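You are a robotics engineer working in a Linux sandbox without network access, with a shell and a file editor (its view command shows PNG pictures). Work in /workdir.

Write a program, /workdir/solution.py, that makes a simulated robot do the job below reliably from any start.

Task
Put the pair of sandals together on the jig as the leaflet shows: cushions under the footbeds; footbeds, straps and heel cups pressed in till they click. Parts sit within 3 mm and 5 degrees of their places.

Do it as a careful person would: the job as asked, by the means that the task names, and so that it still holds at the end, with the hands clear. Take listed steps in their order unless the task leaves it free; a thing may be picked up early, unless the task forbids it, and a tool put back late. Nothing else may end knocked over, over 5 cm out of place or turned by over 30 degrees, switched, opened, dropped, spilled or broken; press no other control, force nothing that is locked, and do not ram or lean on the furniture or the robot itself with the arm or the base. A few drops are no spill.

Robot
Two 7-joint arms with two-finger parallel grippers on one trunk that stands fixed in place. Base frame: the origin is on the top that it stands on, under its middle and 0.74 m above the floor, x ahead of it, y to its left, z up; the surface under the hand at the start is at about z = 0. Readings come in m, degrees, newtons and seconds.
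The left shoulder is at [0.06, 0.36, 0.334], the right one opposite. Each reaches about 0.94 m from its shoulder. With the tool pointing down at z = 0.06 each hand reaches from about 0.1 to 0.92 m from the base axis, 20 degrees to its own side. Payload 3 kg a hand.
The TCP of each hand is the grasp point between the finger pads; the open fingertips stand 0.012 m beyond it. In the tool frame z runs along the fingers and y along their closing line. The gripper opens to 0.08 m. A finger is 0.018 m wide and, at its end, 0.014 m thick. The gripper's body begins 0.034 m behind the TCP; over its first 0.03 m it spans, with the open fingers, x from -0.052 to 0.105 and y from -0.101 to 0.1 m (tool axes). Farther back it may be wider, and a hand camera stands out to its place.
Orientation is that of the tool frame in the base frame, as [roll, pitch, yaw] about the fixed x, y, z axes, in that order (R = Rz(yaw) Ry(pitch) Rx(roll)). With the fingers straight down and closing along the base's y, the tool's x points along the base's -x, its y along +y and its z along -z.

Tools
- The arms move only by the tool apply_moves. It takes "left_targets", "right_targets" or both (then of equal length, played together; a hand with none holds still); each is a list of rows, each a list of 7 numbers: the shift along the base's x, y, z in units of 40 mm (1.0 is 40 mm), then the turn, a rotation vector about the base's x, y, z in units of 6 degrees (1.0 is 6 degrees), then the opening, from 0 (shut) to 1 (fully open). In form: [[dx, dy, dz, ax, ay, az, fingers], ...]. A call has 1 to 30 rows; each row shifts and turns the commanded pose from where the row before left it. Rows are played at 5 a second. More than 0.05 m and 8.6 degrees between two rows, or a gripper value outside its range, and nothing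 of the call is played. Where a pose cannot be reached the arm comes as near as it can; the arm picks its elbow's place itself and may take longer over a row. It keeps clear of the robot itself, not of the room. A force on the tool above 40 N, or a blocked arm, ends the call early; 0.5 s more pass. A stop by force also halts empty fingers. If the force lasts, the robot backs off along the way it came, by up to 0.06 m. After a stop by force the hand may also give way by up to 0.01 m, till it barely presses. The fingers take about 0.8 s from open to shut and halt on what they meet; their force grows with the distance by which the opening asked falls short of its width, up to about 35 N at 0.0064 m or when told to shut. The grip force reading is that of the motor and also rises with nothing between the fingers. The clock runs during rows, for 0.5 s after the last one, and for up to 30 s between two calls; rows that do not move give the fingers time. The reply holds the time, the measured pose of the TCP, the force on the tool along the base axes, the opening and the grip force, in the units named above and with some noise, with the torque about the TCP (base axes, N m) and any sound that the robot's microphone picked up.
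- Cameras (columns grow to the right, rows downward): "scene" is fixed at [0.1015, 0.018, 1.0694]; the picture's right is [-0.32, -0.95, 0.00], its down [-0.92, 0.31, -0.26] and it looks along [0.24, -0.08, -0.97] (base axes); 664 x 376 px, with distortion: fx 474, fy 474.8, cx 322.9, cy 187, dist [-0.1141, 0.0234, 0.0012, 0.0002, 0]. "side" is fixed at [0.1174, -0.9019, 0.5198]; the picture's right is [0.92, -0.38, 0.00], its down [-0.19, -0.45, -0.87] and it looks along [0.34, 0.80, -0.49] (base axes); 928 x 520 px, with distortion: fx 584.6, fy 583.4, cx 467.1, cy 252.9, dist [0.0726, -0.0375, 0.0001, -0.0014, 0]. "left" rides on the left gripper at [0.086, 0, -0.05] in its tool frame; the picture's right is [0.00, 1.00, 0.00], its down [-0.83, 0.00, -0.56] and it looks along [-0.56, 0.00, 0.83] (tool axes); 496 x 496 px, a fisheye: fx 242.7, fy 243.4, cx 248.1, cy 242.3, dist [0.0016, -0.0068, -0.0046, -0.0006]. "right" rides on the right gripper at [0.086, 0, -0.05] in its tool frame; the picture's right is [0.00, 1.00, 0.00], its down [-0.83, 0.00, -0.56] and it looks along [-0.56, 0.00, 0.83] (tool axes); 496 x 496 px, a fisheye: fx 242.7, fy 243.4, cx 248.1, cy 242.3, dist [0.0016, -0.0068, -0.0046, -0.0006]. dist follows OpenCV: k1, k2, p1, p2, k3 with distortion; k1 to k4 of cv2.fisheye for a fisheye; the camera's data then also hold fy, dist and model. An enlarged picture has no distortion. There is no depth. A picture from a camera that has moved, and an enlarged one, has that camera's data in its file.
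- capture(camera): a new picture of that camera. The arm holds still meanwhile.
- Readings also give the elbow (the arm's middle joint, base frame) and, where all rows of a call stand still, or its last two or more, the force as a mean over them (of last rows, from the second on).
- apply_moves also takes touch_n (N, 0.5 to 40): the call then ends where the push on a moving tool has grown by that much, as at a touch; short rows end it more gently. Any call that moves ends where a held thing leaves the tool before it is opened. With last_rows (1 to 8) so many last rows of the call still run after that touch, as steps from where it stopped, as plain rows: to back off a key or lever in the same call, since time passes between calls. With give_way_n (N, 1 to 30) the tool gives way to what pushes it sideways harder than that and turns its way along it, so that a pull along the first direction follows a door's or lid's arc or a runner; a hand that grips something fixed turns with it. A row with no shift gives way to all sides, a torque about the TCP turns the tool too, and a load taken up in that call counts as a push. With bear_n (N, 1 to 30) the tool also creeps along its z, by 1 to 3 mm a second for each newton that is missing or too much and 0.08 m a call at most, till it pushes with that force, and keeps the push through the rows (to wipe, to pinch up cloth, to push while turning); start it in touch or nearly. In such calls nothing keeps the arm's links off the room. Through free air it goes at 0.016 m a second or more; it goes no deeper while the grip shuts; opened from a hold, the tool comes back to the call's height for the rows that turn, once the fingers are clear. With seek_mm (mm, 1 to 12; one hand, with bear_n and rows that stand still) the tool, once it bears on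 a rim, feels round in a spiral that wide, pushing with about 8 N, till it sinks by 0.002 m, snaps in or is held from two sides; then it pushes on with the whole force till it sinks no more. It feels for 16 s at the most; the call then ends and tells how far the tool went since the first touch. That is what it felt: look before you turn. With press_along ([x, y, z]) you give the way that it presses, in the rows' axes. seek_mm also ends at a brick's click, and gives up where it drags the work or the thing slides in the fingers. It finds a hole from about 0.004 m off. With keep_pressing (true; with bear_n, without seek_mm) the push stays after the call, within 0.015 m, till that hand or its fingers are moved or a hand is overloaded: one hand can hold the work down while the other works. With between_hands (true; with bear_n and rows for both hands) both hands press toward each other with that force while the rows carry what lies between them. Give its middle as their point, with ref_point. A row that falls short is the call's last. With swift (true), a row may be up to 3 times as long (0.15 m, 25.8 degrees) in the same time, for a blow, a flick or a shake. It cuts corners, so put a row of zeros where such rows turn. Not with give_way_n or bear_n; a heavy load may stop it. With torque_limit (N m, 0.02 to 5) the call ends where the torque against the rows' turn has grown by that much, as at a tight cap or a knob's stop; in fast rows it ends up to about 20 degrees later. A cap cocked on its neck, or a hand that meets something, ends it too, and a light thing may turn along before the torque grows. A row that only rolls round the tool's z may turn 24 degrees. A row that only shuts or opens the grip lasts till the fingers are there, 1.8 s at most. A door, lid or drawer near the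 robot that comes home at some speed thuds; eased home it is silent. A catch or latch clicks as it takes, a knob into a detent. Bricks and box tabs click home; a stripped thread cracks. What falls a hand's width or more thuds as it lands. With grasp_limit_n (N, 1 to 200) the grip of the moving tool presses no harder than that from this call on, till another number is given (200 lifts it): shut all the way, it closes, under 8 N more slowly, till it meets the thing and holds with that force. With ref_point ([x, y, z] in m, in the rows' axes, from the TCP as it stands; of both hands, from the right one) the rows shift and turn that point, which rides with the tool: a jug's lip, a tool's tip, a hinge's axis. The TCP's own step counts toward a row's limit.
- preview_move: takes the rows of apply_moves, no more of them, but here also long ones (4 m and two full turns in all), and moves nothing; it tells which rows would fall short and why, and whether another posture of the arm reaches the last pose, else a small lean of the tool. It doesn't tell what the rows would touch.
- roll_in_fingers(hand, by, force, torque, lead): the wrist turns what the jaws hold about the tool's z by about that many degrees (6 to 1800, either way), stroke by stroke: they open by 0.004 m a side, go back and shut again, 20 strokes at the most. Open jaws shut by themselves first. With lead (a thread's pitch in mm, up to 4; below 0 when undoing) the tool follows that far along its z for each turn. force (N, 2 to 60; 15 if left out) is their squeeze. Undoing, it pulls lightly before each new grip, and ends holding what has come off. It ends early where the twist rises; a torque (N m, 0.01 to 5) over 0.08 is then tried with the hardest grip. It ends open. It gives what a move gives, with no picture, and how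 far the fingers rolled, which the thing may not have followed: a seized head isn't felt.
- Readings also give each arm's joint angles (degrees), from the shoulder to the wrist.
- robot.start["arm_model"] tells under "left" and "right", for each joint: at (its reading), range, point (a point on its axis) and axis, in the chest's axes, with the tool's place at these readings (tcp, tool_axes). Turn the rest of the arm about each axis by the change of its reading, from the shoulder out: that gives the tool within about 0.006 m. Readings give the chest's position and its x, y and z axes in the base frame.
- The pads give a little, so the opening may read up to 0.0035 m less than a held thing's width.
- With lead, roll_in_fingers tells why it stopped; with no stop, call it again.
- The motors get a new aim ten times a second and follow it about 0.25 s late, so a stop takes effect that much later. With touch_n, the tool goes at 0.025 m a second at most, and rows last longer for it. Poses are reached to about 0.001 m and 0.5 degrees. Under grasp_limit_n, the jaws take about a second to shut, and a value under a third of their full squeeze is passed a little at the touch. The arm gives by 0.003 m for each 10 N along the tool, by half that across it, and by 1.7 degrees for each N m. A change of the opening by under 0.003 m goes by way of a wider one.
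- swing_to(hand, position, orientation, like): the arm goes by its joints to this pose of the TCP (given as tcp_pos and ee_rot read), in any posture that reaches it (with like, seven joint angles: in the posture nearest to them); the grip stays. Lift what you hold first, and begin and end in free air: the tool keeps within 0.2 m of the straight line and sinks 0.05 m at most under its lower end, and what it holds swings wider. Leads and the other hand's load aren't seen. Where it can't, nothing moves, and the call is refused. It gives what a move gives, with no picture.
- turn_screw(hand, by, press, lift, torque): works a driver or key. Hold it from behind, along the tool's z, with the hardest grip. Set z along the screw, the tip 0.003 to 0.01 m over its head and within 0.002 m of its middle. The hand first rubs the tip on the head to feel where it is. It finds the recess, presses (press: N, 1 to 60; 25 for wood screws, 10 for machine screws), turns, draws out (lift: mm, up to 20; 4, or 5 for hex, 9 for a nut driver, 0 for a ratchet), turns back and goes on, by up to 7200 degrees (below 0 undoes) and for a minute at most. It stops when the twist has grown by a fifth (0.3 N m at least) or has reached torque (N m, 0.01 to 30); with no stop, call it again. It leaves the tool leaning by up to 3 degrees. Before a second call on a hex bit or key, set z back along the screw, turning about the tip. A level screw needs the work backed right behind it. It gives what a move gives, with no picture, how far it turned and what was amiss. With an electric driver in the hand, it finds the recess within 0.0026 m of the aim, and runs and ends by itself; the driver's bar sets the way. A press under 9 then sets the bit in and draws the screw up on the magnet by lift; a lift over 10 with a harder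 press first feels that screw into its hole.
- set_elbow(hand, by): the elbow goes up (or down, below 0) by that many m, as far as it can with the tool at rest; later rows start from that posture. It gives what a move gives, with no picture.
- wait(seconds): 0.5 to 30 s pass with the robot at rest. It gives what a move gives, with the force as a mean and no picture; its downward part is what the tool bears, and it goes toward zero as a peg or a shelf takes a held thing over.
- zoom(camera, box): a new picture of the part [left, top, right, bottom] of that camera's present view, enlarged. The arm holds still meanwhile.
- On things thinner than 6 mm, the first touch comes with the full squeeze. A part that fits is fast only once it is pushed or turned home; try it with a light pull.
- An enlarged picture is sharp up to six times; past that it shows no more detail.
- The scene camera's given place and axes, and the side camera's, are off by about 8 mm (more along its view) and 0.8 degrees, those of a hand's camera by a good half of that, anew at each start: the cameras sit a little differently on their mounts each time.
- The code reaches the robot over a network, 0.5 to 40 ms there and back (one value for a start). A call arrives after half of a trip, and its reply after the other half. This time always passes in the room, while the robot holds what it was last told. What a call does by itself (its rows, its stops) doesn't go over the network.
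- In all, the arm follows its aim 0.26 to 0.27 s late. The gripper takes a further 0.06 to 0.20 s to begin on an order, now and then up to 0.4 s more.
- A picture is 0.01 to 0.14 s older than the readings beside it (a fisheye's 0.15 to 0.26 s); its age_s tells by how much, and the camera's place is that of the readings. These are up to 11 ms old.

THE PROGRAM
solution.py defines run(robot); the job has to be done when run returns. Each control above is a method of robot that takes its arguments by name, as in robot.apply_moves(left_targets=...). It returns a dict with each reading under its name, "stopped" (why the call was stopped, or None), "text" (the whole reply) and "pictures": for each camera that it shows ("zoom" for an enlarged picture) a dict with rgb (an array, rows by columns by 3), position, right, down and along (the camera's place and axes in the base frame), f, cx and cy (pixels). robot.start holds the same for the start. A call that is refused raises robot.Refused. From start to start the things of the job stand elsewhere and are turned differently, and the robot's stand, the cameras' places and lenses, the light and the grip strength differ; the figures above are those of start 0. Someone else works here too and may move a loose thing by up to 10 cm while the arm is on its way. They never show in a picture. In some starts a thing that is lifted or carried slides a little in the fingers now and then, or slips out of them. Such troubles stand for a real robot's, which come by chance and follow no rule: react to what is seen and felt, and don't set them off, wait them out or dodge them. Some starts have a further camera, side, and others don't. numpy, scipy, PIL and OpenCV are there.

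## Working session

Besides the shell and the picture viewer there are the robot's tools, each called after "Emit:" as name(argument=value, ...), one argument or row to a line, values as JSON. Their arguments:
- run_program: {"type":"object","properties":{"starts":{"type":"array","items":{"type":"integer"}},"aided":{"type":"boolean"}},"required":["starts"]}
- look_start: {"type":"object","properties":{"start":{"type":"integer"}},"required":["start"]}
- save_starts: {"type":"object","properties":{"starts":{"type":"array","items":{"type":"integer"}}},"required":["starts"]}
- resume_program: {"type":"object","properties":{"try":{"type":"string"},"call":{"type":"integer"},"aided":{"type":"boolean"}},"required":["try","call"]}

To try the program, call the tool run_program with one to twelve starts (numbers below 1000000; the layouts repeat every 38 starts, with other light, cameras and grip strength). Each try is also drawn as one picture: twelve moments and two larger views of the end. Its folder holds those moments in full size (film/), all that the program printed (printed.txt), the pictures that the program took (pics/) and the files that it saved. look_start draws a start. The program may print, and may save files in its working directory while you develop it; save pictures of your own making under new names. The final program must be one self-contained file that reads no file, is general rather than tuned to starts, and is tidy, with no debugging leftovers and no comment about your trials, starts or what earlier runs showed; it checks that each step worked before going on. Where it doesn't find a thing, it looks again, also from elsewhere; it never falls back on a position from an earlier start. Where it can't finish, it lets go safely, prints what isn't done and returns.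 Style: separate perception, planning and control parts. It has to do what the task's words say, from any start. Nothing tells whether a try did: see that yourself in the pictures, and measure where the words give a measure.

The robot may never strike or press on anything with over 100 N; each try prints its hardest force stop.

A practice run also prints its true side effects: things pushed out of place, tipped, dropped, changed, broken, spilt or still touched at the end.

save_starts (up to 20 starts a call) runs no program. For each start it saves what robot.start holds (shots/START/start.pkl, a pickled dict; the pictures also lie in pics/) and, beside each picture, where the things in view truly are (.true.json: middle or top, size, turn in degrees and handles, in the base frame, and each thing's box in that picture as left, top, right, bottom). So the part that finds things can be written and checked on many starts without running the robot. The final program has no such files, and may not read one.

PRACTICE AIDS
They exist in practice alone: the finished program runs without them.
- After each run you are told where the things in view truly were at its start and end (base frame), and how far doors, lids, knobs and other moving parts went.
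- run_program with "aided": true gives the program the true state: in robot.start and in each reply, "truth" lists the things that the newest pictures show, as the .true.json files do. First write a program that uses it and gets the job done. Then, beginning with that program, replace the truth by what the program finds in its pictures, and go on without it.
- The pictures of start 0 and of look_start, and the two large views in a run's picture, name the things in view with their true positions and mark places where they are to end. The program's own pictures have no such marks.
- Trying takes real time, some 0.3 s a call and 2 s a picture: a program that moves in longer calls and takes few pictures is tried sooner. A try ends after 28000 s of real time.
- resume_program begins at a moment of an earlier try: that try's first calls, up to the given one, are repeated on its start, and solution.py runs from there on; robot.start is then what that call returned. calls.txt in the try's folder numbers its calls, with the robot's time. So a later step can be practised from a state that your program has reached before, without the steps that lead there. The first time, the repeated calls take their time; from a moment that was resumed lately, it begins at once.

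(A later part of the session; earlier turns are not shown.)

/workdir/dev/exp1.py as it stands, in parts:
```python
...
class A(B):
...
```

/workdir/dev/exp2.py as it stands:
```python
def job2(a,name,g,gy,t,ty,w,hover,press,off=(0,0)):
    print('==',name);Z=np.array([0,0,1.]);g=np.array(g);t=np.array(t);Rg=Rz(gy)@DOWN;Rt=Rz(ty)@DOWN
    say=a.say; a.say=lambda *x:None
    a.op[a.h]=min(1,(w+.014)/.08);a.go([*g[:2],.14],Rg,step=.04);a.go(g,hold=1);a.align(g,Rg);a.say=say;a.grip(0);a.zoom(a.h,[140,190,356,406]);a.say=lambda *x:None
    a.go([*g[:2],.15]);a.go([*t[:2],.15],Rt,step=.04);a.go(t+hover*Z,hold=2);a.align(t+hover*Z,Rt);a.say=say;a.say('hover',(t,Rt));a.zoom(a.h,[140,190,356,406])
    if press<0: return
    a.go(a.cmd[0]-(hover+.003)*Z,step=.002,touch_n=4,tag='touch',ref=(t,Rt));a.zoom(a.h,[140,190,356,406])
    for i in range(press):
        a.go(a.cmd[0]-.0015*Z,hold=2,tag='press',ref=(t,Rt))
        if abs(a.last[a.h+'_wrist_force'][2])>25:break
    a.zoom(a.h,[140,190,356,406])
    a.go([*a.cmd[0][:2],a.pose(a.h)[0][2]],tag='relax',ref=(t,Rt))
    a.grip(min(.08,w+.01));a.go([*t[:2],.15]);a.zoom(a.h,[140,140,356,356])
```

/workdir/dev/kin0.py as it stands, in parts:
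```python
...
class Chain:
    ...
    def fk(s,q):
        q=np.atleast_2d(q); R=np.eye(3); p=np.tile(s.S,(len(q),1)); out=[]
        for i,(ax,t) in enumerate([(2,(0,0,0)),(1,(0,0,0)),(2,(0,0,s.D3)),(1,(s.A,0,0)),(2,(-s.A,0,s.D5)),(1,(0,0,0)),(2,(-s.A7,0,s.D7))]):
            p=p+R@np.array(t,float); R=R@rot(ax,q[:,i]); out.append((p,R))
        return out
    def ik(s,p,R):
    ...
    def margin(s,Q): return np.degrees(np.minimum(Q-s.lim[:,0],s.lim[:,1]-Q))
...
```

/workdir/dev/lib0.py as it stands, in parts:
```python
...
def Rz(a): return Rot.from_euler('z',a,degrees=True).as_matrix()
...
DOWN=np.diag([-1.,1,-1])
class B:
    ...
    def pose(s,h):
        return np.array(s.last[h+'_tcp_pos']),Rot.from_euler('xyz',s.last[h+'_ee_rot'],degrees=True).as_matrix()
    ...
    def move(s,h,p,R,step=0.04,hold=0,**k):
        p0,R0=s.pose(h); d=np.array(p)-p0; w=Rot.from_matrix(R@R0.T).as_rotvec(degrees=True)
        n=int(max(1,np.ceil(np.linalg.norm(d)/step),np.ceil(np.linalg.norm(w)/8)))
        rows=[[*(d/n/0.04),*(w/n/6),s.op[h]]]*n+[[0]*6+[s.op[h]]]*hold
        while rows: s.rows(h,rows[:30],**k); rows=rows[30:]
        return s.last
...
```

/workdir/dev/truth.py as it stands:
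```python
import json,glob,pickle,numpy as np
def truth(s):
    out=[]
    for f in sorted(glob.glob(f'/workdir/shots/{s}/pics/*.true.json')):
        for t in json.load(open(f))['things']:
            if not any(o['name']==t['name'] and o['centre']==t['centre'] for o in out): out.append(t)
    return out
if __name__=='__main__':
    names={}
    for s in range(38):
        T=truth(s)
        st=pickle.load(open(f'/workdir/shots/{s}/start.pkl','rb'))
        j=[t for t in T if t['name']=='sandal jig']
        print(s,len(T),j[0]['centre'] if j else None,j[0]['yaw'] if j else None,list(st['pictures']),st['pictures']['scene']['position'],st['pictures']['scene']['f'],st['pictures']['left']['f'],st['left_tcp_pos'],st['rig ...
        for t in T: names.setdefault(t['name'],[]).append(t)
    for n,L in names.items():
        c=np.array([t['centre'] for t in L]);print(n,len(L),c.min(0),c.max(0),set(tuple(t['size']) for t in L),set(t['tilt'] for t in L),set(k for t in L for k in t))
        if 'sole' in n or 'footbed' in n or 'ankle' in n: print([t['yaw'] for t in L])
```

```bash
cd /workdir; cat runs/015_start0/printed.txt | cut -c1-350 | head -8
```

```text
[0.4, -0.3, 0.11] 0 2.0s [0.7 0.4 0.1] [5.3, -4.4, 5.1, 165.9, 1.1, 18.4, 9.3] [0.1155, -0.3477, 0.6542] None  0.08
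[0.33, -0.3, 0.11] 0 3.5s [ 0.9  1.5 -0.9] [-46.5, -43.8, 82.9, 171.4, 74.6, 45.3, -34.7] [-0.0246, -0.1501, 0.566] None  0.22
[0.28, -0.3, 0.11] 0 0.8s [32.8  1.6 -0.7] [-42.6, -55.6, 85.1, 173.9, 81.0, 56.3, -35.2] [-0.0722, -0.1258, 0.5173] None right hand would fall short: row 1 (row 1: joint 4 at its end (1 is at the shoulder); short by 0.031 m and 0.0 degrees; another posture of the arm rea 0.42
[0.24, -0.3, 0.11] 0 0.8s [72.1  1.7 -0.4] [-42.9, -60.6, 86.7, 173.8, 83.3, 61.2, -35.8] [-0.0832, -0.1136, 0.4935] None right hand would fall short: row 1 (row 1: joint 4 at its end (1 is at the shoulder); short by 0.038 m and 0.0 degrees; another posture of the arm rea 0.09
[0.2, -0.3, 0.11] 0 0.9s [111.2   2.   -0.4] [-43.0, -69.1, 89.2, 173.7, 86.8, 69.3, -36.4] [-0.0988, -0.0975, 0.4506] None right hand would fall short: row 1 (row 1: joint 4 at its end (1 is at the shoulder); short by 0.039 m and 0.0 degrees; another posture of the arm rea 0.09
[0.2, -0.3, 0.06] 0 0.8s [111.4   1.9  29. ] [-46.0, -67.1, 94.9, 172.8, 91.8, 66.7, -38.2] [-0.0862, -0.0924, 0.4519] None right hand would fall short: row 1 (row 1: the arm would meet the robot's body; short by 0.03 m and 0.0 degrees; another posture of the arm reaches th 0.09
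[0.2, -0.3, 0.18] 0 0.8s [111.    2.1 -66. ] [-42.5, -76.5, 90.0, 173.9, 88.5, 76.5, -36.3] [-0.1107, -0.0895, 0.4084] None right hand would fall short: row 1 (row 1: the arm would meet the robot's body; short by 0.094 m and 0.0 degrees; another posture of the arm reaches t 0.11
[0.2, -0.42, 0.11] 0 0.8s [112.3 111.3  -3.4] [-45.3, -75.7, 91.7, 173.8, 90.2, 75.6, -39.0] [-0.0981, -0.083, 0.412] None right hand would fall short: row 1 (row 1: the arm would meet the robot's body; short by 0.126 m and 0.0 degrees; another posture of the arm reaches t 0.11
```

View /tmp/m.png

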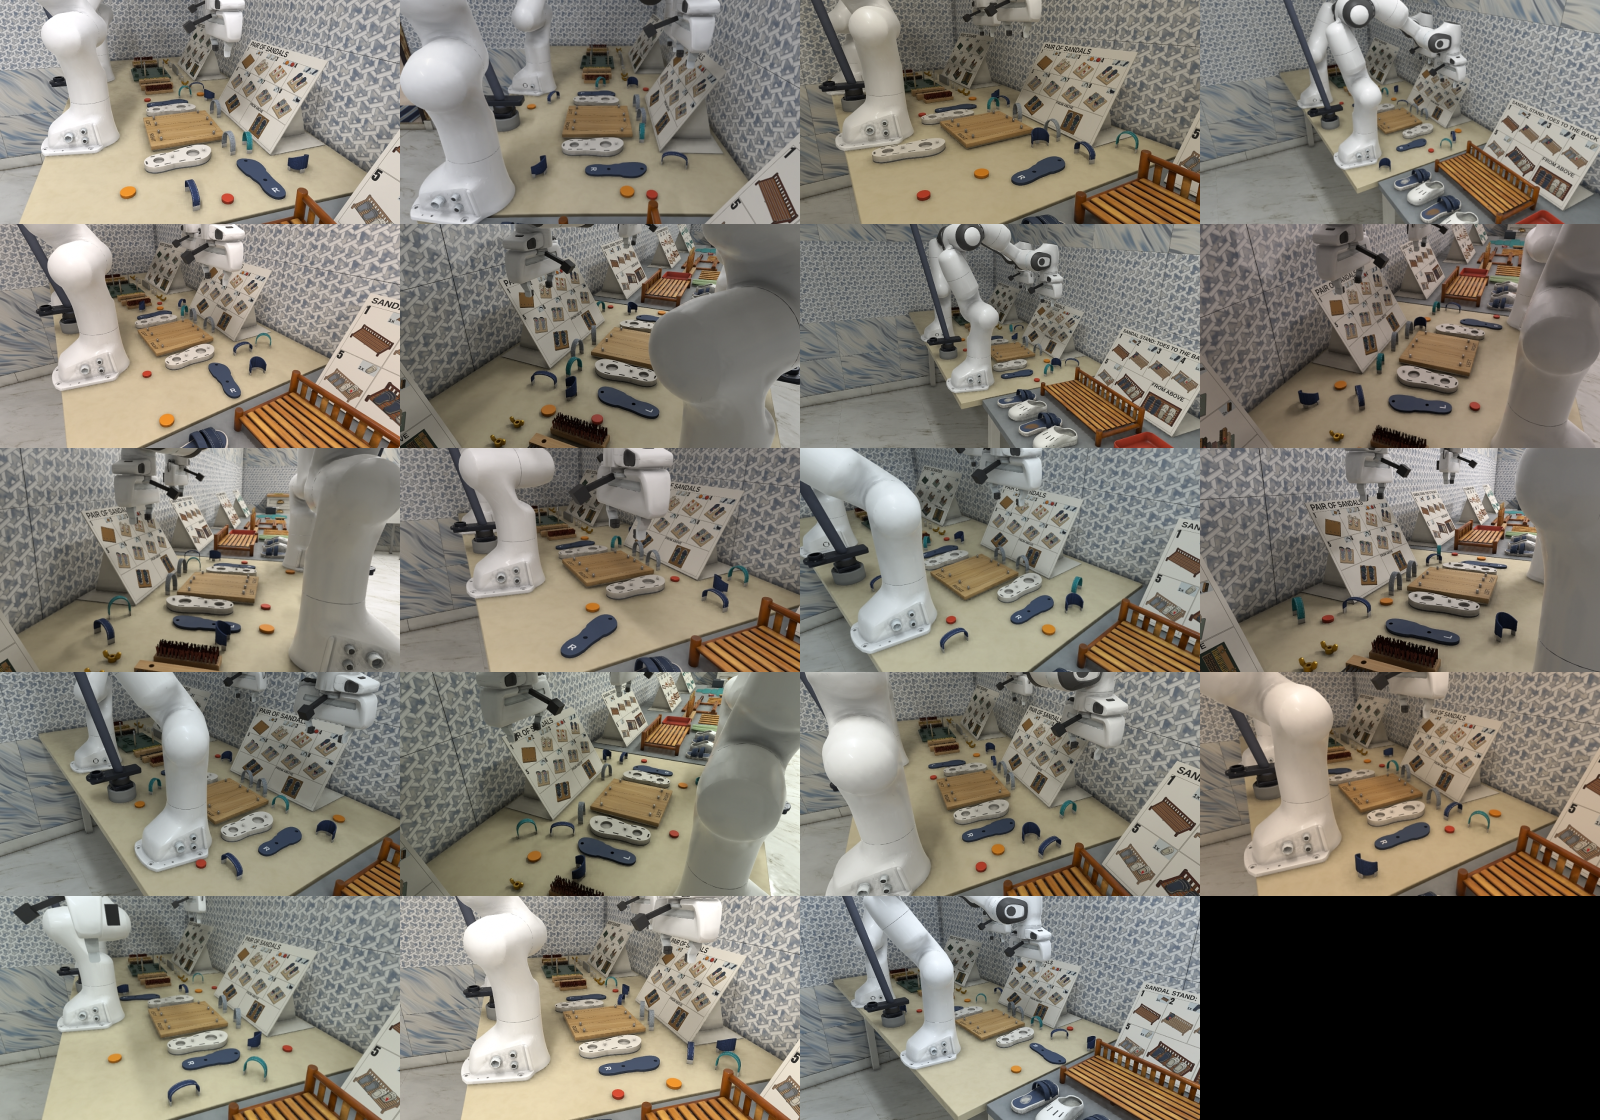

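```bash
cd /workdir; cat > /tmp/t.py <<'EOF'
exec(open('dev/lib0.py').read());exec(open('dev/kin0.py').read())
np.set_printoptions(precision=0,suppress=True,linewidth=200)
c=Chain(pickle.load(open('shots/0/start.pkl','rb')),'right')
for z in [.015,.06,.11,.15,.2]:
  print('z',z)
  for r in [.12,.15,.18,.22,.26,.28,.30,.33]:
    Q=c.ik(np.array([.06+r,-.36,z]),Rz(90)@DOWN); Q=np.r_[Q,c.ik(np.array([.06+r,-.36,z]),DOWN)]
    Q=Q[c.fk(Q)[3][0][:,2]>.45] if len(Q) else Q
    if not len(Q): print('  ',r,'none'); continue
    m=c.margin(Q)[:,:6]; k=m.min(1).argmax(); print('  ',r,np.degrees(Q[k,:6]),'margin %.0f'%m[k].min(), 'elbow',c.fk(Q[k])[3][0][0]*100)
EOF
python3 /tmp/t.py
```

```text
z 0.015
   0.12 [ -25.   17.    9.  171. -161.    8.] margin 3 elbow [ 22. -42.  61.]
   0.15 [ -21.   17.    6.  167. -157.    5.] margin 7 elbow [ 22. -41.  61.]
   0.18 [ -15.   19.    2.  163. -152.    1.] margin 11 elbow [ 23. -40.  61.]
   0.22 [  -7.   21.   -5.  157. -146.   -3.] margin 17 elbow [ 25. -39.  60.]
   0.26 [ -3.  23.  14. 151. 141.  -8.] margin 23 elbow [ 26. -35.  59.]
   0.28 [   7.   25.  -16.  147. -142.  -11.] margin 22 elbow [ 27. -36.  59.]
   0.3 [   9.   27.  -18.  142. -145.  -14.] margin 19 elbow [ 28. -35.  58.]
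   0.33 [-67.  32.  48. 155. -86.  23.] margin 19 elbow [ 20. -53.  57.]
z 0.06
   0.12 [   7.    3.  -18.  174. -164.   -3.] margin 0 elbow [ 16. -37.  65.]
   0.15 [  11.    6.  -22.  169. -159.   -6.] margin 5 elbow [ 17. -37.  64.]
   0.18 [-15.   8.  25. 165. 155.  -8.] margin 9 elbow [ 19. -36.  64.]
   0.22 [  20.   13.  -31.  159. -148.  -12.] margin 15 elbow [ 20. -35.  63.]
   0.26 [  22.   17.  -31.  151. -147.  -16.] margin 17 elbow [ 22. -34.  62.]
   0.28 [  22.   19.  -30.  147. -149.  -18.] margin 15 elbow [ 23. -33.  61.]
   0.3 [  21.   21.  -28.  143. -151.  -20.] margin 13 elbow [ 24. -33.  60.]
   0.33 [-95.  44.  74. 159. -84.  43.] margin 15 elbow [ 12. -60.  54.]
z 0.11
   0.12 none
   0.15 [ 133.   10. -143.  171. -160.  -18.] margin 3 elbow [ 10. -33.  66.]
   0.18 [ 107.    9. -117.  166. -156.  -20.] margin 8 elbow [ 13. -33.  65.]
   0.22 [-76.  10.  85. 159. 153. -22.] margin 11 elbow [ 15. -40.  64.]
   0.26 [-52.  12.  59. 151. 155. -25.] margin 8 elbow [ 18. -40.  63.]
   0.28 [  43.   13.  -50.  147. -156.  -26.] margin 7 elbow [ 19. -32.  63.]
   0.3 [113.  62. -90. 166.  83.  63.] margin 8 elbow [ 2. -7. 48.]
   0.33 [-107.   64.   88.  161.  -83.   65.] margin 13 elbow [  5. -66.  47.]
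z 0.15
   0.12 none
   0.15 [ 142.   20. -152.  171. -160.  -29.] margin 3 elbow [  5. -30.  66.]
   0.18 [-133.   16.  142.  165.  160.  -29.] margin 4 elbow [  8. -41.  66.]
   0.22 [-115.   11.  122.  158.  160.  -30.] margin 3 elbow [ 12. -41.  65.]
   0.26 [-85.   9.  91. 151. 162. -31.] margin 2 elbow [ 15. -40.  65.]
   0.28 [ 122.   70. -101.  171.   76.   72.] margin 3 elbow [-2. -7. 46.]
   0.3 [-117.   67.   99.  167.  -76.   70.] margin 7 elbow [  0. -65.  47.]
   0.33 [111.  68. -97. 162.  76.  71.] margin 12 elbow [ 3. -6. 46.]
z 0.2
   0.12 none
   0.15 none
   0.18 none
   0.22 none
   0.26 [ 129.   74. -116.  173.   63.   77.] margin 1 elbow [-7. -9. 46.]
   0.28 [-124.   74.  112.  169.  -65.   78.] margin 5 elbow [ -4. -65.  45.]
   0.3 [-119.   73.  110.  166.  -67.   79.] margin 8 elbow [ -1. -66.  45.]
   0.33 [ 112.   72. -107.  161.   68.   78.] margin 13 elbow [ 2. -6. 45.]
```

```bash
cd /workdir; cat dev/lib0.py dev/kin0.py dev/exp1.py dev/exp2.py > solution.py; cat >> solution.py <<'EOF'
def run(robot):
    np.set_printoptions(precision=0)
    a=A(robot,'right'); a.move('left',[0.4,0.5,0.35],DOWN); c=a.c; a.say=lambda *x:None
    def go(p):
        t=a.last['time']; a.go(p,step=.02); l=a.last
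        print('   go',p[2],f"{l['time']-t:.1f}s",(a.pose('right')[0]-p)*1e3,np.array(l['right_joint angles']),l['stopped'] or '',[x for x in l['text'].split('\n') if not x.startswith(('left','right_','right joints','chest','time'))])
    def sw(q):
        p,R=[x[0] for x in c.fk(q)[-1]]; t=a.last['time']; t0=time.time()
        try: a.last=robot.swing_to(hand='right',position=list(p),orientation=list(Rot.from_matrix(R).as_euler('xyz',degrees=True)),like=list(np.degrees(q))); a.cmd=(p,R)
        except robot.Refused as e: print('REFUSED',np.degrees(q),e); return False
        print('swing',np.degrees(q),'d',a.last['right_joint angles']-np.degrees(q),f"{a.last['time']-t:.1f}s real {time.time()-t0:.1f}",(a.pose('right')[0]-p)*1e3,a.last['stopped'] or ''); return True
    def pick(p,yaw,flip):
        Q=c.ik(np.array(p),Rz(yaw)@DOWN); Q=Q[(Q[:,4]*flip>2) if flip else abs(Q[:,4])<1]
        if not len(Q): return None
        return Q[((3/(c.margin(Q)+1)).sum(1)-5*c.fk(Q)[3][0][:,2]+.05*abs(Q[:,2])).argmin()]
    for x,y,yaw,flip in [(.31,-.38,0,1),(.28,-.38,180,1),(.24,-.38,180,-1),(.42,-.38,0,0),(.21,-.38,180,-1),(.21,-.38,180,1),(.21,-.38,0,1),(.09,-.53,90,1),(.09,-.53,90,-1),(.42,-.38,0,0),(.17,-.25,-135,1),(.365,-.38,0,0),(.42,-.38,0,0)]:
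        print('==',x,y,yaw,flip); q=pick([x,y,.11],yaw,flip)
        if q is None: continue
        P=c.fk(np.linspace(np.radians(a.last['right_joint angles']),q,30))[-1][0]; print('  zmin',P[:,2].min().round(3))
        if P[:,2].min()<.09: 
            m=(np.radians(a.last['right_joint angles'])+q)/2; m[3]-=.3; m[1]=0; sw(m)
        if sw(q): go([x,y,.07]);go([x,y,.035]);go([x+.002,y,.035]);go([x,y,.07]);go([x,y,.11])
EOF
```

```text
(no output)
```

Emit:
run_program(
  starts=[0],
  aided=true,
)

```text
start 0: the program ran to its end; ended at 56 s after 46 calls; force stops 0; side effects: none; picture: runs/016_start0/film.png
truly, at the start (base frame, m): sandal jig middle [0.335, -0.09, 0.016], turned -90.0 degrees; left sandal sole middle [0.351, 0.092, 0.014], turned -1.0 degrees; heel cushion middle [0.515, 0.325, 0.005], turned -83.0 degrees; ball cushion middle [0.605, 0.22, 0.005], turned -118.0 degrees; right sandal sole middle [0.325, -0.268, 0.014], turned 0.0 degrees; heel cushion middle [0.161, -0.178, 0.005], turned 100.0 degrees; ball cushion middle [0.262, -0.463, 0.005], turned 172.0 degrees; left footbed middle [0.334, 0.223, 0.004], turned 5.0 degrees; toe strap middle [0.19, 0.181, 0.022], turned -132.0 degrees; instep strap middle [0.508, 0.158, 0.028], turned 178.0 degrees; ankle strap middle [0.499, -0.057, 0.032], turned 4.0 degrees; heel cup middle [0.448, 0.303, 0.026], turned 69.0 degrees; right footbed middle [0.267, -0.384, 0.004], turned 6.0 degrees; toe strap middle [0.44, -0.452, 0.022], turned 104.0 degrees; instep strap middle [0.541, -0.412, 0.028], turned -115.0 degrees; ankle strap middle [0.497, -0.129, 0.032], turned -19.0 degrees
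truly, at the end (base frame, m): sandal jig middle [0.335, -0.09, 0.016], turned -90.0 degrees; left sandal sole middle [0.351, 0.092, 0.014], turned -1.0 degrees; heel cushion middle [0.515, 0.325, 0.005], turned -83.0 degrees; ball cushion middle [0.605, 0.22, 0.005], turned -118.0 degrees; right sandal sole middle [0.325, -0.268, 0.014], turned 0.0 degrees; heel cushion middle [0.161, -0.178, 0.005], turned 100.0 degrees; ball cushion middle [0.262, -0.463, 0.005], turned 172.0 degrees; left footbed middle [0.334, 0.223, 0.004], turned 5.0 degrees; toe strap middle [0.19, 0.181, 0.022], turned -132.0 degrees; instep strap middle [0.508, 0.158, 0.028], turned 178.0 degrees; ankle strap middle [0.499, -0.057, 0.032], turned 4.0 degrees; heel cup middle [0.448, 0.303, 0.026], turned 69.0 degrees; right footbed middle [0.334, -0.353, 0.004], turned 5.0 degrees; toe strap middle [0.44, -0.452, 0.022], turned 104.0 degrees; instep strap middle [0.541, -0.412, 0.028], turned -115.0 degrees; ankle strap middle [0.497, -0.129, 0.032], turned -19.0 degrees
.  1. -0.] [-12.  15.   5. 160. -14.   5.   7.]  []
   go 0.07 1.1s [1. 0. 0.] [-18.   7.  13. 162.  -7.  11.   2.]  []
   go 0.11 1.0s [ 0. -1.  0.] [-19.  -2.  16. 163.   2.  19.  -5.]  []
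== 0.21 -0.38 180 -1
  zmin 0.108
REFUSED [ -63.  -12.   43.  171. -155.  -19.  -44.] it found no way there; nothing moved
== 0.21 -0.38 180 1
  zmin 0.109
REFUSED [ 47. -11. -43. 171. 156. -19.  28.] it found no way there; nothing moved
== 0.21 -0.38 0 1
  zmin 0.109
REFUSED [  47.  -11.  -43.  171.  156.  -19. -152.] it found no way there; nothing moved
== 0.09 -0.53 90 1
  zmin 0.11
REFUSED [ -8. -11. -60. 168. 151. -20.  51.] it found no way there; nothing moved
== 0.09 -0.53 90 -1
  zmin 0.082
swing [  4.   0. -52. 149. -74.  -1. -19.] d [-47.   0.  47.   0.  -0.   0.   0.] 2.7s real 1.3 [-0.  0. -0.] 
REFUSED [  27.   12. -120.  168. -150.  -20.  -32.] it found no way there; nothing moved
== 0.42 -0.38 0 0
  zmin 0.11
swing [ -7.  -2.   4. 163.   0.  19.  -3.] d [-10.  -0.  10.  -0.   0.   0.  -0.] 2.6s real 1.1 [-0.  0. -0.] 
   go 0.07 0.9s [-0.  1.  1.] [-16.   7.  12. 162.  -6.  11.   1.]  []
   go 0.035 0.9s [0. 0. 0.] [-12.  15.   5. 160. -13.   5.   6.]  []
   go 0.035 0.8s [0. 1. 0.] [-12.  15.   5. 160. -13.   5.   6.]  []
   go 0.07 1.0s [-1.  0.  0.] [-17.   7.  12. 163.  -6.  11.   1.]  []
   go 0.11 0.9s [-1. -0.  1.] [-18.  -3.  15. 164.   3.  19.  -6.]  []
== 0.17 -0.25 -135 1
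  zmin 0.109
REFUSED [103. -11. -46. 170. 154. -19.  37.] it found no way there; nothing moved
== 0.365 -0.38 0 0
  zmin 0.11
swing [-64. -24.  76. 169.  55.  29. -41.] d [-1. -2.  2. -0.  3.  2. -2.] 2.5s real 1.0 [-0. -1. -0.] 
   go 0.07 1.2s [-1.  1.  0.] [-95. -14. 107. 167.  59.  16. -45.]  []
   go 0.035 1.0s [-1.  1. -0.] [-117.  -22.  133.  162.   80.   16.  -61.]  []
   go 0.035 0.8s [-1.  1. -1.] [-117.  -22.  133.  161.   80.   17.  -61.]  []
   go 0.07 0.9s [ 0.  1. -2.] [-99. -12. 111. 167.  55.  14. -42.]  []
   go 0.11 1.2s [-1.  2. -1.] [-62. -22.  74. 169.  53.  27. -39.]  []
== 0.42 -0.38 0 0
  zmin 0.11
swing [ -7.  -2.   4. 163.   0.  19.  -3.] d [-1.  0.  1.  0.  0. -0. -0.] 2.7s real 1.0 [-0.  0. -0.] 
   go 0.07 1.0s [ 0.  1. -1.] [ -8.   7.   4. 162.  -2.  11.  -2.]  []
   go 0.035 0.9s [-1.  0.  0.] [ -6.  15.   2. 161.  -5.   4.   0.]  []
   go 0.035 0.8s [-1.  1.  0.] [ -6.  15.   2. 161.  -5.   4.   0.]  []
   go 0.07 0.9s [-1. -1. -0.] [ -8.   7.   4. 163.  -2.  11.  -2.]  []
   go 0.11 1.0s [-1.  1. -1.] [ -8.  -2.   5. 164.   1.  18.  -4.]  []
```

```bash
cd /workdir; cat runs/016_start0/printed.txt | cut -c1-250 | head -n -18
```

```text
== 0.31 -0.38 0 1
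  zmin 0.108
swing [ -67.   14.   72.  154.  148.  -25. -146.] d [-2.  1.  2.  0. -2. -0.  3.] 4.1s real 1.5 [ 0. -0.  0.] 
   go 0.07 1.2s [0. 1. 1.] [ -49.   18.   57.  156.  131.  -20. -126.]  []
   go 0.035 0.9s [ 1.  1. -1.] [ -23.   19.   35.  159.  115.  -12. -106.]  []
   go 0.035 0.8s [ 1.  1. -0.] [ -24.   19.   35.  159.  115.  -12. -106.]  []
   go 0.07 0.9s [-0.  1.  1.] [ -49.   18.   58.  157.  129.  -20. -123.]  []
   go 0.11 1.0s [ 0.  1. -1.] [ -70.   16.   77.  155.  142.  -26. -139.]  []
== 0.28 -0.38 180 1
  zmin 0.109
swing [-83.  12.  88. 160. 148. -23.  36.] d [-1. -0.  0.  0.  0.  0. -0.] 4.9s real 1.7 [ 0. -0.  0.] 
   go 0.07 1.2s [-1. -0. -1.] [-51.  14.  60. 162. 131. -16.  57.]  []
   go 0.035 1.2s [0. 0. 0.] [ -2.  14.  17. 165. 115.  -4.  79.]  []
   go 0.035 0.7s [-1.  1.  1.] [ -3.  14.  17. 165. 115.  -4.  79.]  []
   go 0.07 1.2s [-0.  1. -0.] [-56.  16.  67. 164. 123. -17.  66.]  []
   go 0.11 0.9s [-1.  1.  1.] [-86.  16.  94. 162. 138. -25.  47.]  []
== 0.24 -0.38 180 -1
  zmin 0.11
REFUSED [ -84.  -12.   66.  167. -149.  -21.  -48.] it found no way there; nothing moved
== 0.42 -0.38 0 0
  zmin 0.087
swing [-46.   0.  49. 145.  69.  -3.  22.] d [-6. -0.  6. -0.  1.  0. -1.] 2.4s real 1.0 [-0.  0.  0.] 
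swing [ -7.  -2.   4. 163.   0.  19.  -3.] d [-10.  -0.  11.  -0.   2.  -0.  -1.] 2.4s real 0.9 [ 0. -0. -0.] 
   go 0.07 0.9s [-1. -1.  0.] [-17.   7.  12. 162.  -7.  11.   2.]  []
   go 0.035 1.0s [0. 0. 0.] [-12.  15.   5. 160. -14.   5.   7.]  []
   go 0.035 0.7s [ 0.  1. -0.] [-12.  15.   5. 160. -14.   5.   7.]  []
   go 0.07 1.1s [1. 0. 0.] [-18.   7.  13. 162.  -7.  11.   2.]  []
   go 0.11 1.0s [ 0. -1.  0.] [-19.  -2.  16. 163.   2.  19.  -5.]  []
== 0.21 -0.38 180 -1
  zmin 0.108
REFUSED [ -63.  -12.   43.  171. -155.  -19.  -44.] it found no way there; nothing moved
== 0.21 -0.38 180 1
  zmin 0.109
REFUSED [ 47. -11. -43. 171. 156. -19.  28.] it found no way there; nothing moved
== 0.21 -0.38 0 1
  zmin 0.109
REFUSED [  47.  -11.  -43.  171.  156.  -19. -152.] it found no way there; nothing moved
== 0.09 -0.53 90 1
  zmin 0.11
REFUSED [ -8. -11. -60. 168. 151. -20.  51.] it found no way there; nothing moved
== 0.09 -0.53 90 -1
  zmin 0.082
swing [  4.   0. -52. 149. -74.  -1. -19.] d [-47.   0.  47.   0.  -0.   0.   0.] 2.7s real 1.3 [-0.  0. -0.] 
REFUSED [  27.   12. -120.  168. -150.  -20.  -32.] it found no way there; nothing moved
== 0.42 -0.38 0 0
  zmin 0.11
swing [ -7.  -2.   4. 163.   0.  19.  -3.] d [-10.  -0.  10.  -0.   0.   0.  -0.] 2.6s real 1.1 [-0.  0. -0.] 
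   go 0.07 0.9s [-0.  1.  1.] [-16.   7.  12. 162.  -6.  11.   1.]  []
   go 0.035 0.9s [0. 0. 0.] [-12.  15.   5. 160. -13.   5.   6.]  []
   go 0.035 0.8s [0. 1. 0.] [-12.  15.   5. 160. -13.   5.   6.]  []
   go 0.07 1.0s [-1.  0.  0.] [-17.   7.  12. 163.  -6.  11.   1.]  []
   go 0.11 0.9s [-1. -0.  1.] [-18.  -3.  15. 164.   3.  19.  -6.]  []
== 0.17 -0.25 -135 1
```

```bash
cd /workdir; python3 - <<'EOF'
s=open('solution.py').read()
i=s.index("    for x,y,yaw,flip in")
s=s[:i]+'''
    try: robot.swing_to(hand='right',position=[1.2,-.3,.2],orientation=[180,0,180])
    except robot.Refused as e: print(e)
    def pv(p,yaw):
        p0,R0=a.cmd; R=Rz(yaw)@DOWN
        r=robot.preview_move(right_targets=[[*((np.array(p)-p0)/.04),*(Rot.from_matrix(R@R0.T).as_rotvec(degrees=True)/6),1]]); print('   pv',p,r['text'][:260])
    for flip in (1,-1):
      for z in (.11,.06):
        print('== flip',flip,z)
        sw(pick([.30,-.36,z],180,flip))
        for x in (.28,.27,.26,.25,.24,.22):
            if not sw(pick([x,-.36,z],180,flip)): print(x); break
        pv([.19,-.36,z],180)
        for x in (.24,.22,.205,.19,.29): go([x,-.36,z]); a.cmd=a.pose('right')
      go([.29,-.36,.11]); sw(np.radians([0,0,0,140,70*flip,0,0]))
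'''
open('solution.py','w').write(s)
EOF
```

```text
(no output)
```

Emit:
run_program(
  starts=[0],
  aided=true,
)

```text
start 0: the program ran to its end; ended at 73 s after 54 calls; force stops 0; side effects: none; picture: runs/017_start0/film.png
truly, at the start (base frame, m): sandal jig middle [0.335, -0.09, 0.016], turned -90.0 degrees; left sandal sole middle [0.351, 0.092, 0.014], turned -1.0 degrees; heel cushion middle [0.515, 0.325, 0.005], turned -83.0 degrees; ball cushion middle [0.605, 0.22, 0.005], turned -118.0 degrees; right sandal sole middle [0.325, -0.268, 0.014], turned 0.0 degrees; heel cushion middle [0.161, -0.178, 0.005], turned 100.0 degrees; ball cushion middle [0.262, -0.463, 0.005], turned 172.0 degrees; left footbed middle [0.334, 0.223, 0.004], turned 5.0 degrees; toe strap middle [0.19, 0.181, 0.022], turned -132.0 degrees; instep strap middle [0.508, 0.158, 0.028], turned 178.0 degrees; ankle strap middle [0.499, -0.057, 0.032], turned 4.0 degrees; heel cup middle [0.448, 0.303, 0.026], turned 69.0 degrees; right footbed middle [0.267, -0.384, 0.004], turned 6.0 degrees; toe strap middle [0.44, -0.452, 0.022], turned 104.0 degrees; instep strap middle [0.541, -0.412, 0.028], turned -115.0 degrees; ankle strap middle [0.497, -0.129, 0.032], turned -19.0 degrees
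truly, at the end (base frame, m): sandal jig middle [0.335, -0.09, 0.016], turned -90.0 degrees; left sandal sole middle [0.351, 0.092, 0.014], turned -1.0 degrees; heel cushion middle [0.515, 0.325, 0.005], turned -83.0 degrees; ball cushion middle [0.605, 0.22, 0.005], turned -118.0 degrees; right sandal sole middle [0.325, -0.268, 0.014], turned 0.0 degrees; heel cushion middle [0.161, -0.178, 0.005], turned 100.0 degrees; ball cushion middle [0.262, -0.463, 0.005], turned 172.0 degrees; left footbed middle [0.334, 0.223, 0.004], turned 5.0 degrees; toe strap middle [0.19, 0.181, 0.022], turned -132.0 degrees; instep strap middle [0.508, 0.158, 0.028], turned 178.0 degrees; ankle strap middle [0.499, -0.057, 0.032], turned 4.0 degrees; heel cup middle [0.448, 0.303, 0.026], turned 69.0 degrees; right footbed middle [0.267, -0.384, 0.004], turned 6.0 degrees; toe strap middle [0.44, -0.452, 0.022], turned 104.0 degrees; instep strap middle [0.541, -0.412, 0.028], turned -115.0 degrees; ankle strap middle [0.497, -0.129, 0.032], turned -19.0 degrees
robot's body; short by 0.018 m and 0.0 degrees)"]
   go 0.11 0.8s [50.  1. -0.] [ -88.  -13.   76.  165. -145.  -22.  -46.]  ["right hand out of reach, approached as far as the arm can: row 1 (row 1: the arm would meet the robot's body; short by 0.016 m and 0.0 degrees)"]
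   go 0.11 0.7s [65.  1. -0.] [ -88.  -13.   76.  165. -145.  -22.  -46.]  ["right hand out of reach, approached as far as the arm can: row 1 (row 1: the arm would meet the robot's body; short by 0.017 m and 0.0 degrees)"]
   go 0.11 0.9s [-1.  0.  1.] [-105.  -15.   93.  159. -142.  -25.  -47.]  []
== flip -1 0.06
swing [  29.   16.  -41.  157. -137.  -15.  -53.] d [-3. -0.  3. -0. -3.  0.  3.] 4.6s real 2.4 [-0.  0.  0.] 
swing [  27.   13.  -40.  160. -139.  -13.  -53.] d [-3. -0.  3. -0. -2.  0.  2.] 0.9s real 0.7 [-0. -0. -0.] 
swing [  26.   12.  -40.  162. -140.  -12.  -53.] d [-2. -0.  2. -0. -1.  0.  1.] 0.8s real 0.4 [ 0.  1. -1.] 
swing [  24.   11.  -38.  163. -142.  -10.  -51.] d [-1. -0.  1.  0.  0.  0. -1.] 0.8s real 0.4 [ 0. -0. -0.] 
swing [  22.    9.  -36.  165. -143.   -9.  -50.] d [-0. -0. -1.  1.  2.  0. -3.] 0.8s real 0.4 [ 0.  1. -0.] 
swing [  20.    8.  -35.  166. -145.   -8.  -48.] d [ 0. -0. -2.  1.  4.  0. -5.] 0.8s real 0.4 [ 0.  1. -0.] 
swing [  16.    6.  -31.  169. -150.   -6.  -44.] d [-2. -0.  3. -0. -3. -0.  4.] 0.9s real 0.4 [-0. -0.  1.] 
   pv [0.19, -0.36, 0.06] right hand would fall short: row 1 (row 1: the arm would meet the robot's body; short by 0.025 m and 0.0 degrees; no clear posture reaches the last pose from here; it does with the tool turned by [0.0, 30.0, 0.0] degrees about the base axes)
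   go 0.06 0.9s [0. 1. 0.] [  16.    8.  -28.  165. -152.   -8.  -39.]  []
   go 0.06 1.1s [ 1. -0.  1.] [  14.    6.  -28.  168. -153.   -7.  -40.]  []
   go 0.06 0.7s [10. -0. -0.] [  12.    6.  -26.  170. -152.   -6.  -42.]  ["right hand out of reach, approached as far as the arm can: row 1 (row 1: the arm would meet the robot's body; short by 0.01 m and 0.0 degrees)"]
   go 0.06 0.8s [25. -0. -0.] [  12.    6.  -26.  170. -152.   -6.  -42.]  ["right hand out of reach, approached as far as the arm can: row 1 (row 1: the arm would meet the robot's body; short by 0.012 m and 0.0 degrees)"]
   go 0.06 1.3s [-0.  0.  0.] [  19.   14.  -29.  156. -150.  -13.  -38.]  []
   go 0.11 1.2s [-2. -0. -1.] [  57.    6.  -62.  156. -165.  -22.  -19.]  []
swing [  0.   0.   0. 140. -70.   0.   0.] d [ 20.  -0. -20.   0.   1.   0.  -1.] 2.9s real 1.9 [-0.  1. -0.]
```

```bash
cd /workdir; cat runs/017_start0/printed.txt | cut -c1-330 | head -n -18
```

```text
it found no way there; nothing moved
== flip 1 0.11
swing [-67.  13.  77. 156. 149. -24.  39.] d [-0. -0. -0. -0.  1.  0. -1.] 4.2s real 1.7 [-0.  0. -0.] 
swing [-78.  12.  89. 160. 147. -23.  42.] d [-0. -0. -0. -0.  1.  0. -1.] 1.1s real 0.8 [-0. -0.  0.] 
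swing [ 96. -12. -85. 162. 146. -23.  43.] d [-0.  0.  1.  0. -1.  0.  2.] 5.7s real 2.2 [ 0. -0. -0.] 
swing [ 90. -12. -79. 164. 147. -22.  43.] d [-1.  0.  1.  0. -1.  0.  1.] 0.9s real 0.9 [-0. -0. -0.] 
REFUSED [ 84. -11. -72. 165. 149. -21.  42.] it found no way there; nothing moved
0.25
   pv [0.19, -0.36, 0.11] right hand would fall short: row 1 (row 1: the arm would meet the robot's body; short by 0.067 m and 0.0 degrees; no clear posture reaches the last pose from here; it does with the tool turned by [-11.0, 11.0, 0.0] degrees about the base axes)
   go 0.11 0.8s [16. -0. -0.] [ 88. -12. -75. 164. 146. -22.  44.]  ["right hand out of reach, approached as far as the arm can: row 1 (row 1: the arm would meet the robot's body; short by 0.016 m and 0.0 degrees)"]
   go 0.11 0.8s [36. -0. -0.] [ 88. -12. -75. 164. 146. -22.  44.]  ["right hand out of reach, approached as far as the arm can: row 1 (row 1: the arm would meet the robot's body; short by 0.018 m and 0.0 degrees)"]
   go 0.11 0.7s [51. -0. -0.] [ 88. -12. -75. 164. 146. -22.  44.]  ["right hand out of reach, approached as far as the arm can: row 1 (row 1: the arm would meet the robot's body; short by 0.018 m and 0.0 degrees)"]
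   go 0.11 0.8s [66. -0. -0.] [ 88. -12. -75. 164. 146. -22.  44.]  ["right hand out of reach, approached as far as the arm can: row 1 (row 1: the arm would meet the robot's body; short by 0.017 m and 0.0 degrees)"]
   go 0.11 0.9s [ 0.  0. -1.] [107. -15. -95. 159. 142. -25.  46.]  []
== flip 1 0.06
swing [-28.  16.  41. 157. 138. -15.  52.] d [ 3. -0. -4. -1.  5.  0. -6.] 4.6s real 1.9 [-0. -0. -0.] 
swing [-27.  13.  39. 160. 140. -13.  52.] d [ 2. -0. -3. -1.  4. -0. -5.] 0.9s real 0.7 [ 0. -0.  0.] 
swing [-25.  12.  39. 162. 140. -12.  52.] d [ 2.  0. -3. -1.  4. -0. -5.] 0.8s real 0.4 [ 0. -0. -0.] 
swing [-24.  11.  37. 163. 142. -10.  51.] d [ 1.  0. -1. -1.  2. -0. -3.] 0.8s real 0.4 [-0. -0. -0.] 
swing [-22.   9.  36. 165. 144.  -9.  49.] d [-0.  0.  0. -0.  0. -0. -1.] 0.8s real 0.4 [-0. -0. -0.] 
swing [-20.   8.  34. 166. 146.  -8.  48.] d [-1.  0.  2.  0. -1. -0.  1.] 0.8s real 0.4 [ 0. -0. -0.] 
swing [-16.   6.  30. 169. 151.  -6.  43.] d [-4. -0.  6.  1. -5.  0.  7.] 0.8s real 0.4 [-0.  0.  0.] 
   pv [0.19, -0.36, 0.06] right hand would fall short: row 1 (row 1: the arm would meet the robot's body; short by 0.025 m and 0.0 degrees; no clear posture reaches the last pose from here; it does with the tool turned by [0.0, 30.0, 0.0] degrees about the base axes)
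   go 0.06 0.8s [-1.  0.  1.] [-23.   8.  37. 166. 146.  -9.  48.]  []
   go 0.06 0.8s [ 0. -0.  0.] [-20.   6.  36. 170. 146.  -6.  50.]  []
   go 0.06 0.7s [10.  0.  0.] [-19.   6.  36. 171. 146.  -6.  50.]  ["right hand out of reach, approached as far as the arm can: row 1 (row 1: the arm would meet the robot's body; short by 0.01 m and 0.0 degrees)"]
   go 0.06 0.8s [25.  0.  0.] [-19.   6.  36. 171. 146.  -6.  50.]  ["right hand out of reach, approached as far as the arm can: row 1 (row 1: the arm would meet the robot's body; short by 0.013 m and 0.0 degrees)"]
   go 0.06 1.3s [-0.  0. -0.] [-25.  14.  36. 158. 143. -14.  47.]  []
   go 0.11 1.3s [ 0. -1.  1.] [-58.   6.  63. 156. 165. -22.  19.]  []
swing [  0.   0.   0. 140.  70.   0.   0.] d [-17.   0.  17.   0.  -0.  -0.  -0.] 2.9s real 1.6 [-0. -1. -1.] 
== flip -1 0.11
swing [  67.   13.  -77.  156. -148.  -24.  -39.] d [-1. -1.  1. -0. -1.  0.  1.] 5.9s real 3.0 [-0.  0.  0.] 
swing [  78.   12.  -89.  160. -148.  -23.  -41.] d [ 0.  0. -0. -0. -0. -0.  0.] 1.1s real 1.0 [ 0. -0. -0.] 
swing [ -96.  -13.   85.  162. -146.  -23.  -44.] d [ 0. -1. -0.  0.  1. -1. -2.] 5.6s real 3.0 [0. 0. 0.] 
swing [ -90.  -12.   79.  164. -147.  -22.  -42.] d [-0. -1. -0.  0.  2. -1. -3.] 0.9s real 0.7 [ 0. -0. -0.] 
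REFUSED [ -84.  -12.   72.  165. -148.  -21.  -42.] it found no way there; nothing moved
0.25
   pv [0.19, -0.36, 0.11] right hand would fall short: row 1 (row 1: the arm would meet the robot's body; short by 0.064 m and 0.0 degrees; no clear posture reaches the last pose from here; it does with the tool turned by [-11.0, 11.0, 0.0] degrees about the base axes)
   go 0.11 0.8s [15.  1. -0.] [ -88.  -13.   76.  165. -145.  -22.  -46.]  ["right hand out of reach, approached as far as the arm can: row 1 (row 1: the arm would meet the robot's body; short by 0.015 m and 0.0 degrees)"]
   go 0.11 0.8s [35.  1. -0.] [ -88.  -13.   76.  165. -145.  -22.  -46.]  ["right hand out of reach, approached as far as the arm can: row 1 (row 1: the arm would meet the robot's body; short by 0.018 m and 0.0 degrees)"]
   go 0.11 0.8s [50.  1. -0.] [ -88.  -13.   76.  165. -145.  -22.  -46.]  ["right hand out of reach, approached as far as the arm can: row 1 (row 1: the arm would meet the robot's body; short by 0.016 m and 0.0 degrees)"]
```

```bash
cd /workdir; cat > /tmp/t.py <<'EOF'
import sys; sys.path.insert(0,'dev')
from truth import *
for s in range(38):
    T=truth(s); j=[t for t in T if t['name']=='sandal jig'][0]; a=np.radians(j['yaw']+90); R=np.array([[np.cos(a),-np.sin(a)],[np.sin(a),np.cos(a)]])
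    o=[]
    P=[(n,np.array(j['centre'][:2])+R@[x,y],0) for n,x,y in[('cupL',-.063,.056),('cupR',-.063,-.056)]]+[(t['name'],np.array(t['centre'][:2]),t['yaw']) for t in T]
    for n,p,y in P:
        rr=np.hypot(*(p-[.06,-.36])); rl=np.hypot(*(p-[.06,.36]))
        if rr<.21 and rl>.78: o.append(f'{n}{p.round(2)} yaw{y:.0f} {rr:.3f}/{rl:.2f}')
    print(s,j['centre'][:2],j['yaw'],'ank',[(round(t['centre'][0]-j['centre'][0],2),int(t['yaw'])) for t in T if 'ankle' in t['name']],'; '.join(o))
EOF
python3 /tmp/t.py
```

```text
0 [0.335, -0.09] -90.0 ank [(0.16, 4), (0.16, -19)] 
1 [0.335, -0.39] -90.0 ank [(0.15, 13), (0.1, 8)] 
2 [0.285, -0.19] -90.0 ank [(0.17, -9), (0.16, 3)] 
3 [0.335, 0.01] -90.0 ank [(0.16, 7), (0.16, 15)] 
4 [0.285, -0.19] -90.0 ank [(0.15, -3), (0.15, 7)] ball cushion[ 0.11 -0.55] yaw-26 0.196/0.91
5 [0.335, -0.49] -90.0 ank [(0.15, -12), (0.14, 13)] right sandal sole[ 0.08 -0.54] yaw-7 0.180/0.90
6 [0.335, -0.19] -90.0 ank [(0.15, 0), (0.16, -16)] 
7 [0.335, -0.14] -90.0 ank [(0.15, 25), (0.17, 3)] 
8 [0.335, 0.01] -90.0 ank [(0.17, -19), (0.17, 9)] 
9 [0.335, -0.29] -90.0 ank [(0.15, -7), (0.16, 12)] heel cushion[ 0.16 -0.48] yaw-59 0.153/0.84
10 [0.335, -0.14] -90.0 ank [(0.17, 7), (0.06, 1)] right footbed[ 0.26 -0.41] yaw5 0.202/0.79
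11 [0.335, -0.14] -90.0 ank [(0.16, -5), (0.16, 27)] 
12 [0.335, 0.01] -90.0 ank [(0.17, 10), (0.16, -6)] 
13 [0.335, -0.09] -90.0 ank [(0.15, -5), (0.15, 18)] 
14 [0.335, -0.39] -90.0 ank [(0.16, -3), (0.15, 16)] 
15 [0.335, 0.01] -90.0 ank [(0.17, 10), (0.15, 0)] 
16 [0.335, -0.19] -90.0 ank [(0.15, 10), (0.15, 3)] 
17 [0.335, 0.01] -90.0 ank [(0.15, -9), (0.17, -9)] 
18 [0.269, -0.226] -89.0 ank [(0.23, -22), (0.22, 20)] 
19 [0.335, -0.39] -90.0 ank [(0.16, 0), (0.15, 11)] 
20 [0.335, -0.39] -90.0 ank [(0.16, 0), (0.17, 7)] 
21 [0.335, -0.29] -90.0 ank [(0.15, -3), (0.16, 0)] heel cushion[ 0.14 -0.45] yaw121 0.118/0.81; toe strap[ 0.09 -0.54] yaw87 0.182/0.90
22 [0.335, -0.04] -90.0 ank [(0.15, -12), (0.16, -23)] 
23 [0.335, -0.14] -90.0 ank [(0.15, -5), (0.15, -1)] 
24 [0.335, 0.01] -90.0 ank [(0.15, -11), (0.15, 1)] 
25 [0.285, -0.24] -90.0 ank [(0.16, 0), (0.16, -16)] right sandal sole[ 0.24 -0.42] yaw-2 0.194/0.80; heel cushion[ 0.03 -0.47] yaw-114 0.113/0.83; toe strap[ 0.09 -0.53] yaw177 0.172/0.89
26 [0.335, -0.19] -90.0 ank [(0.09, 13), (0.16, 1)] 
27 [0.335, 0.01] -90.0 ank [(0.12, 19), (0.16, -15)] 
28 [0.335, -0.29] -90.0 ank [(0.15, 2), (0.16, -4)] heel cushion[ 0.21 -0.51] yaw-3 0.208/0.88
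29 [0.335, -0.04] -90.0 ank [(0.16, 12), (0.15, -1)] heel cushion[ 0.25 -0.43] yaw-12 0.199/0.81
30 [0.285, -0.04] -90.0 ank [(0.17, -7), (0.16, -16)] 
31 [0.335, -0.19] -90.0 ank [(0.15, -3), (0.11, 3)] 
32 [0.335, 0.01] -90.0 ank [(0.15, 17), (0.15, -3)] 
33 [0.335, -0.49] -90.0 ank [(0.16, -4), (0.16, -17)] 
34 [0.335, 0.01] -90.0 ank [(0.12, 0), (0.12, 8)] 
35 [0.335, -0.19] -90.0 ank [(0.16, -25), (0.15, -20)] 
36 [0.27, -0.391] -1.0 ank [(0.22, -38), (0.17, 26)] cupL[ 0.21 -0.45] yaw0 0.179/0.83
37 [0.335, -0.29] -90.0 ank [(0.17, -13), (0.15, 11)] 
```

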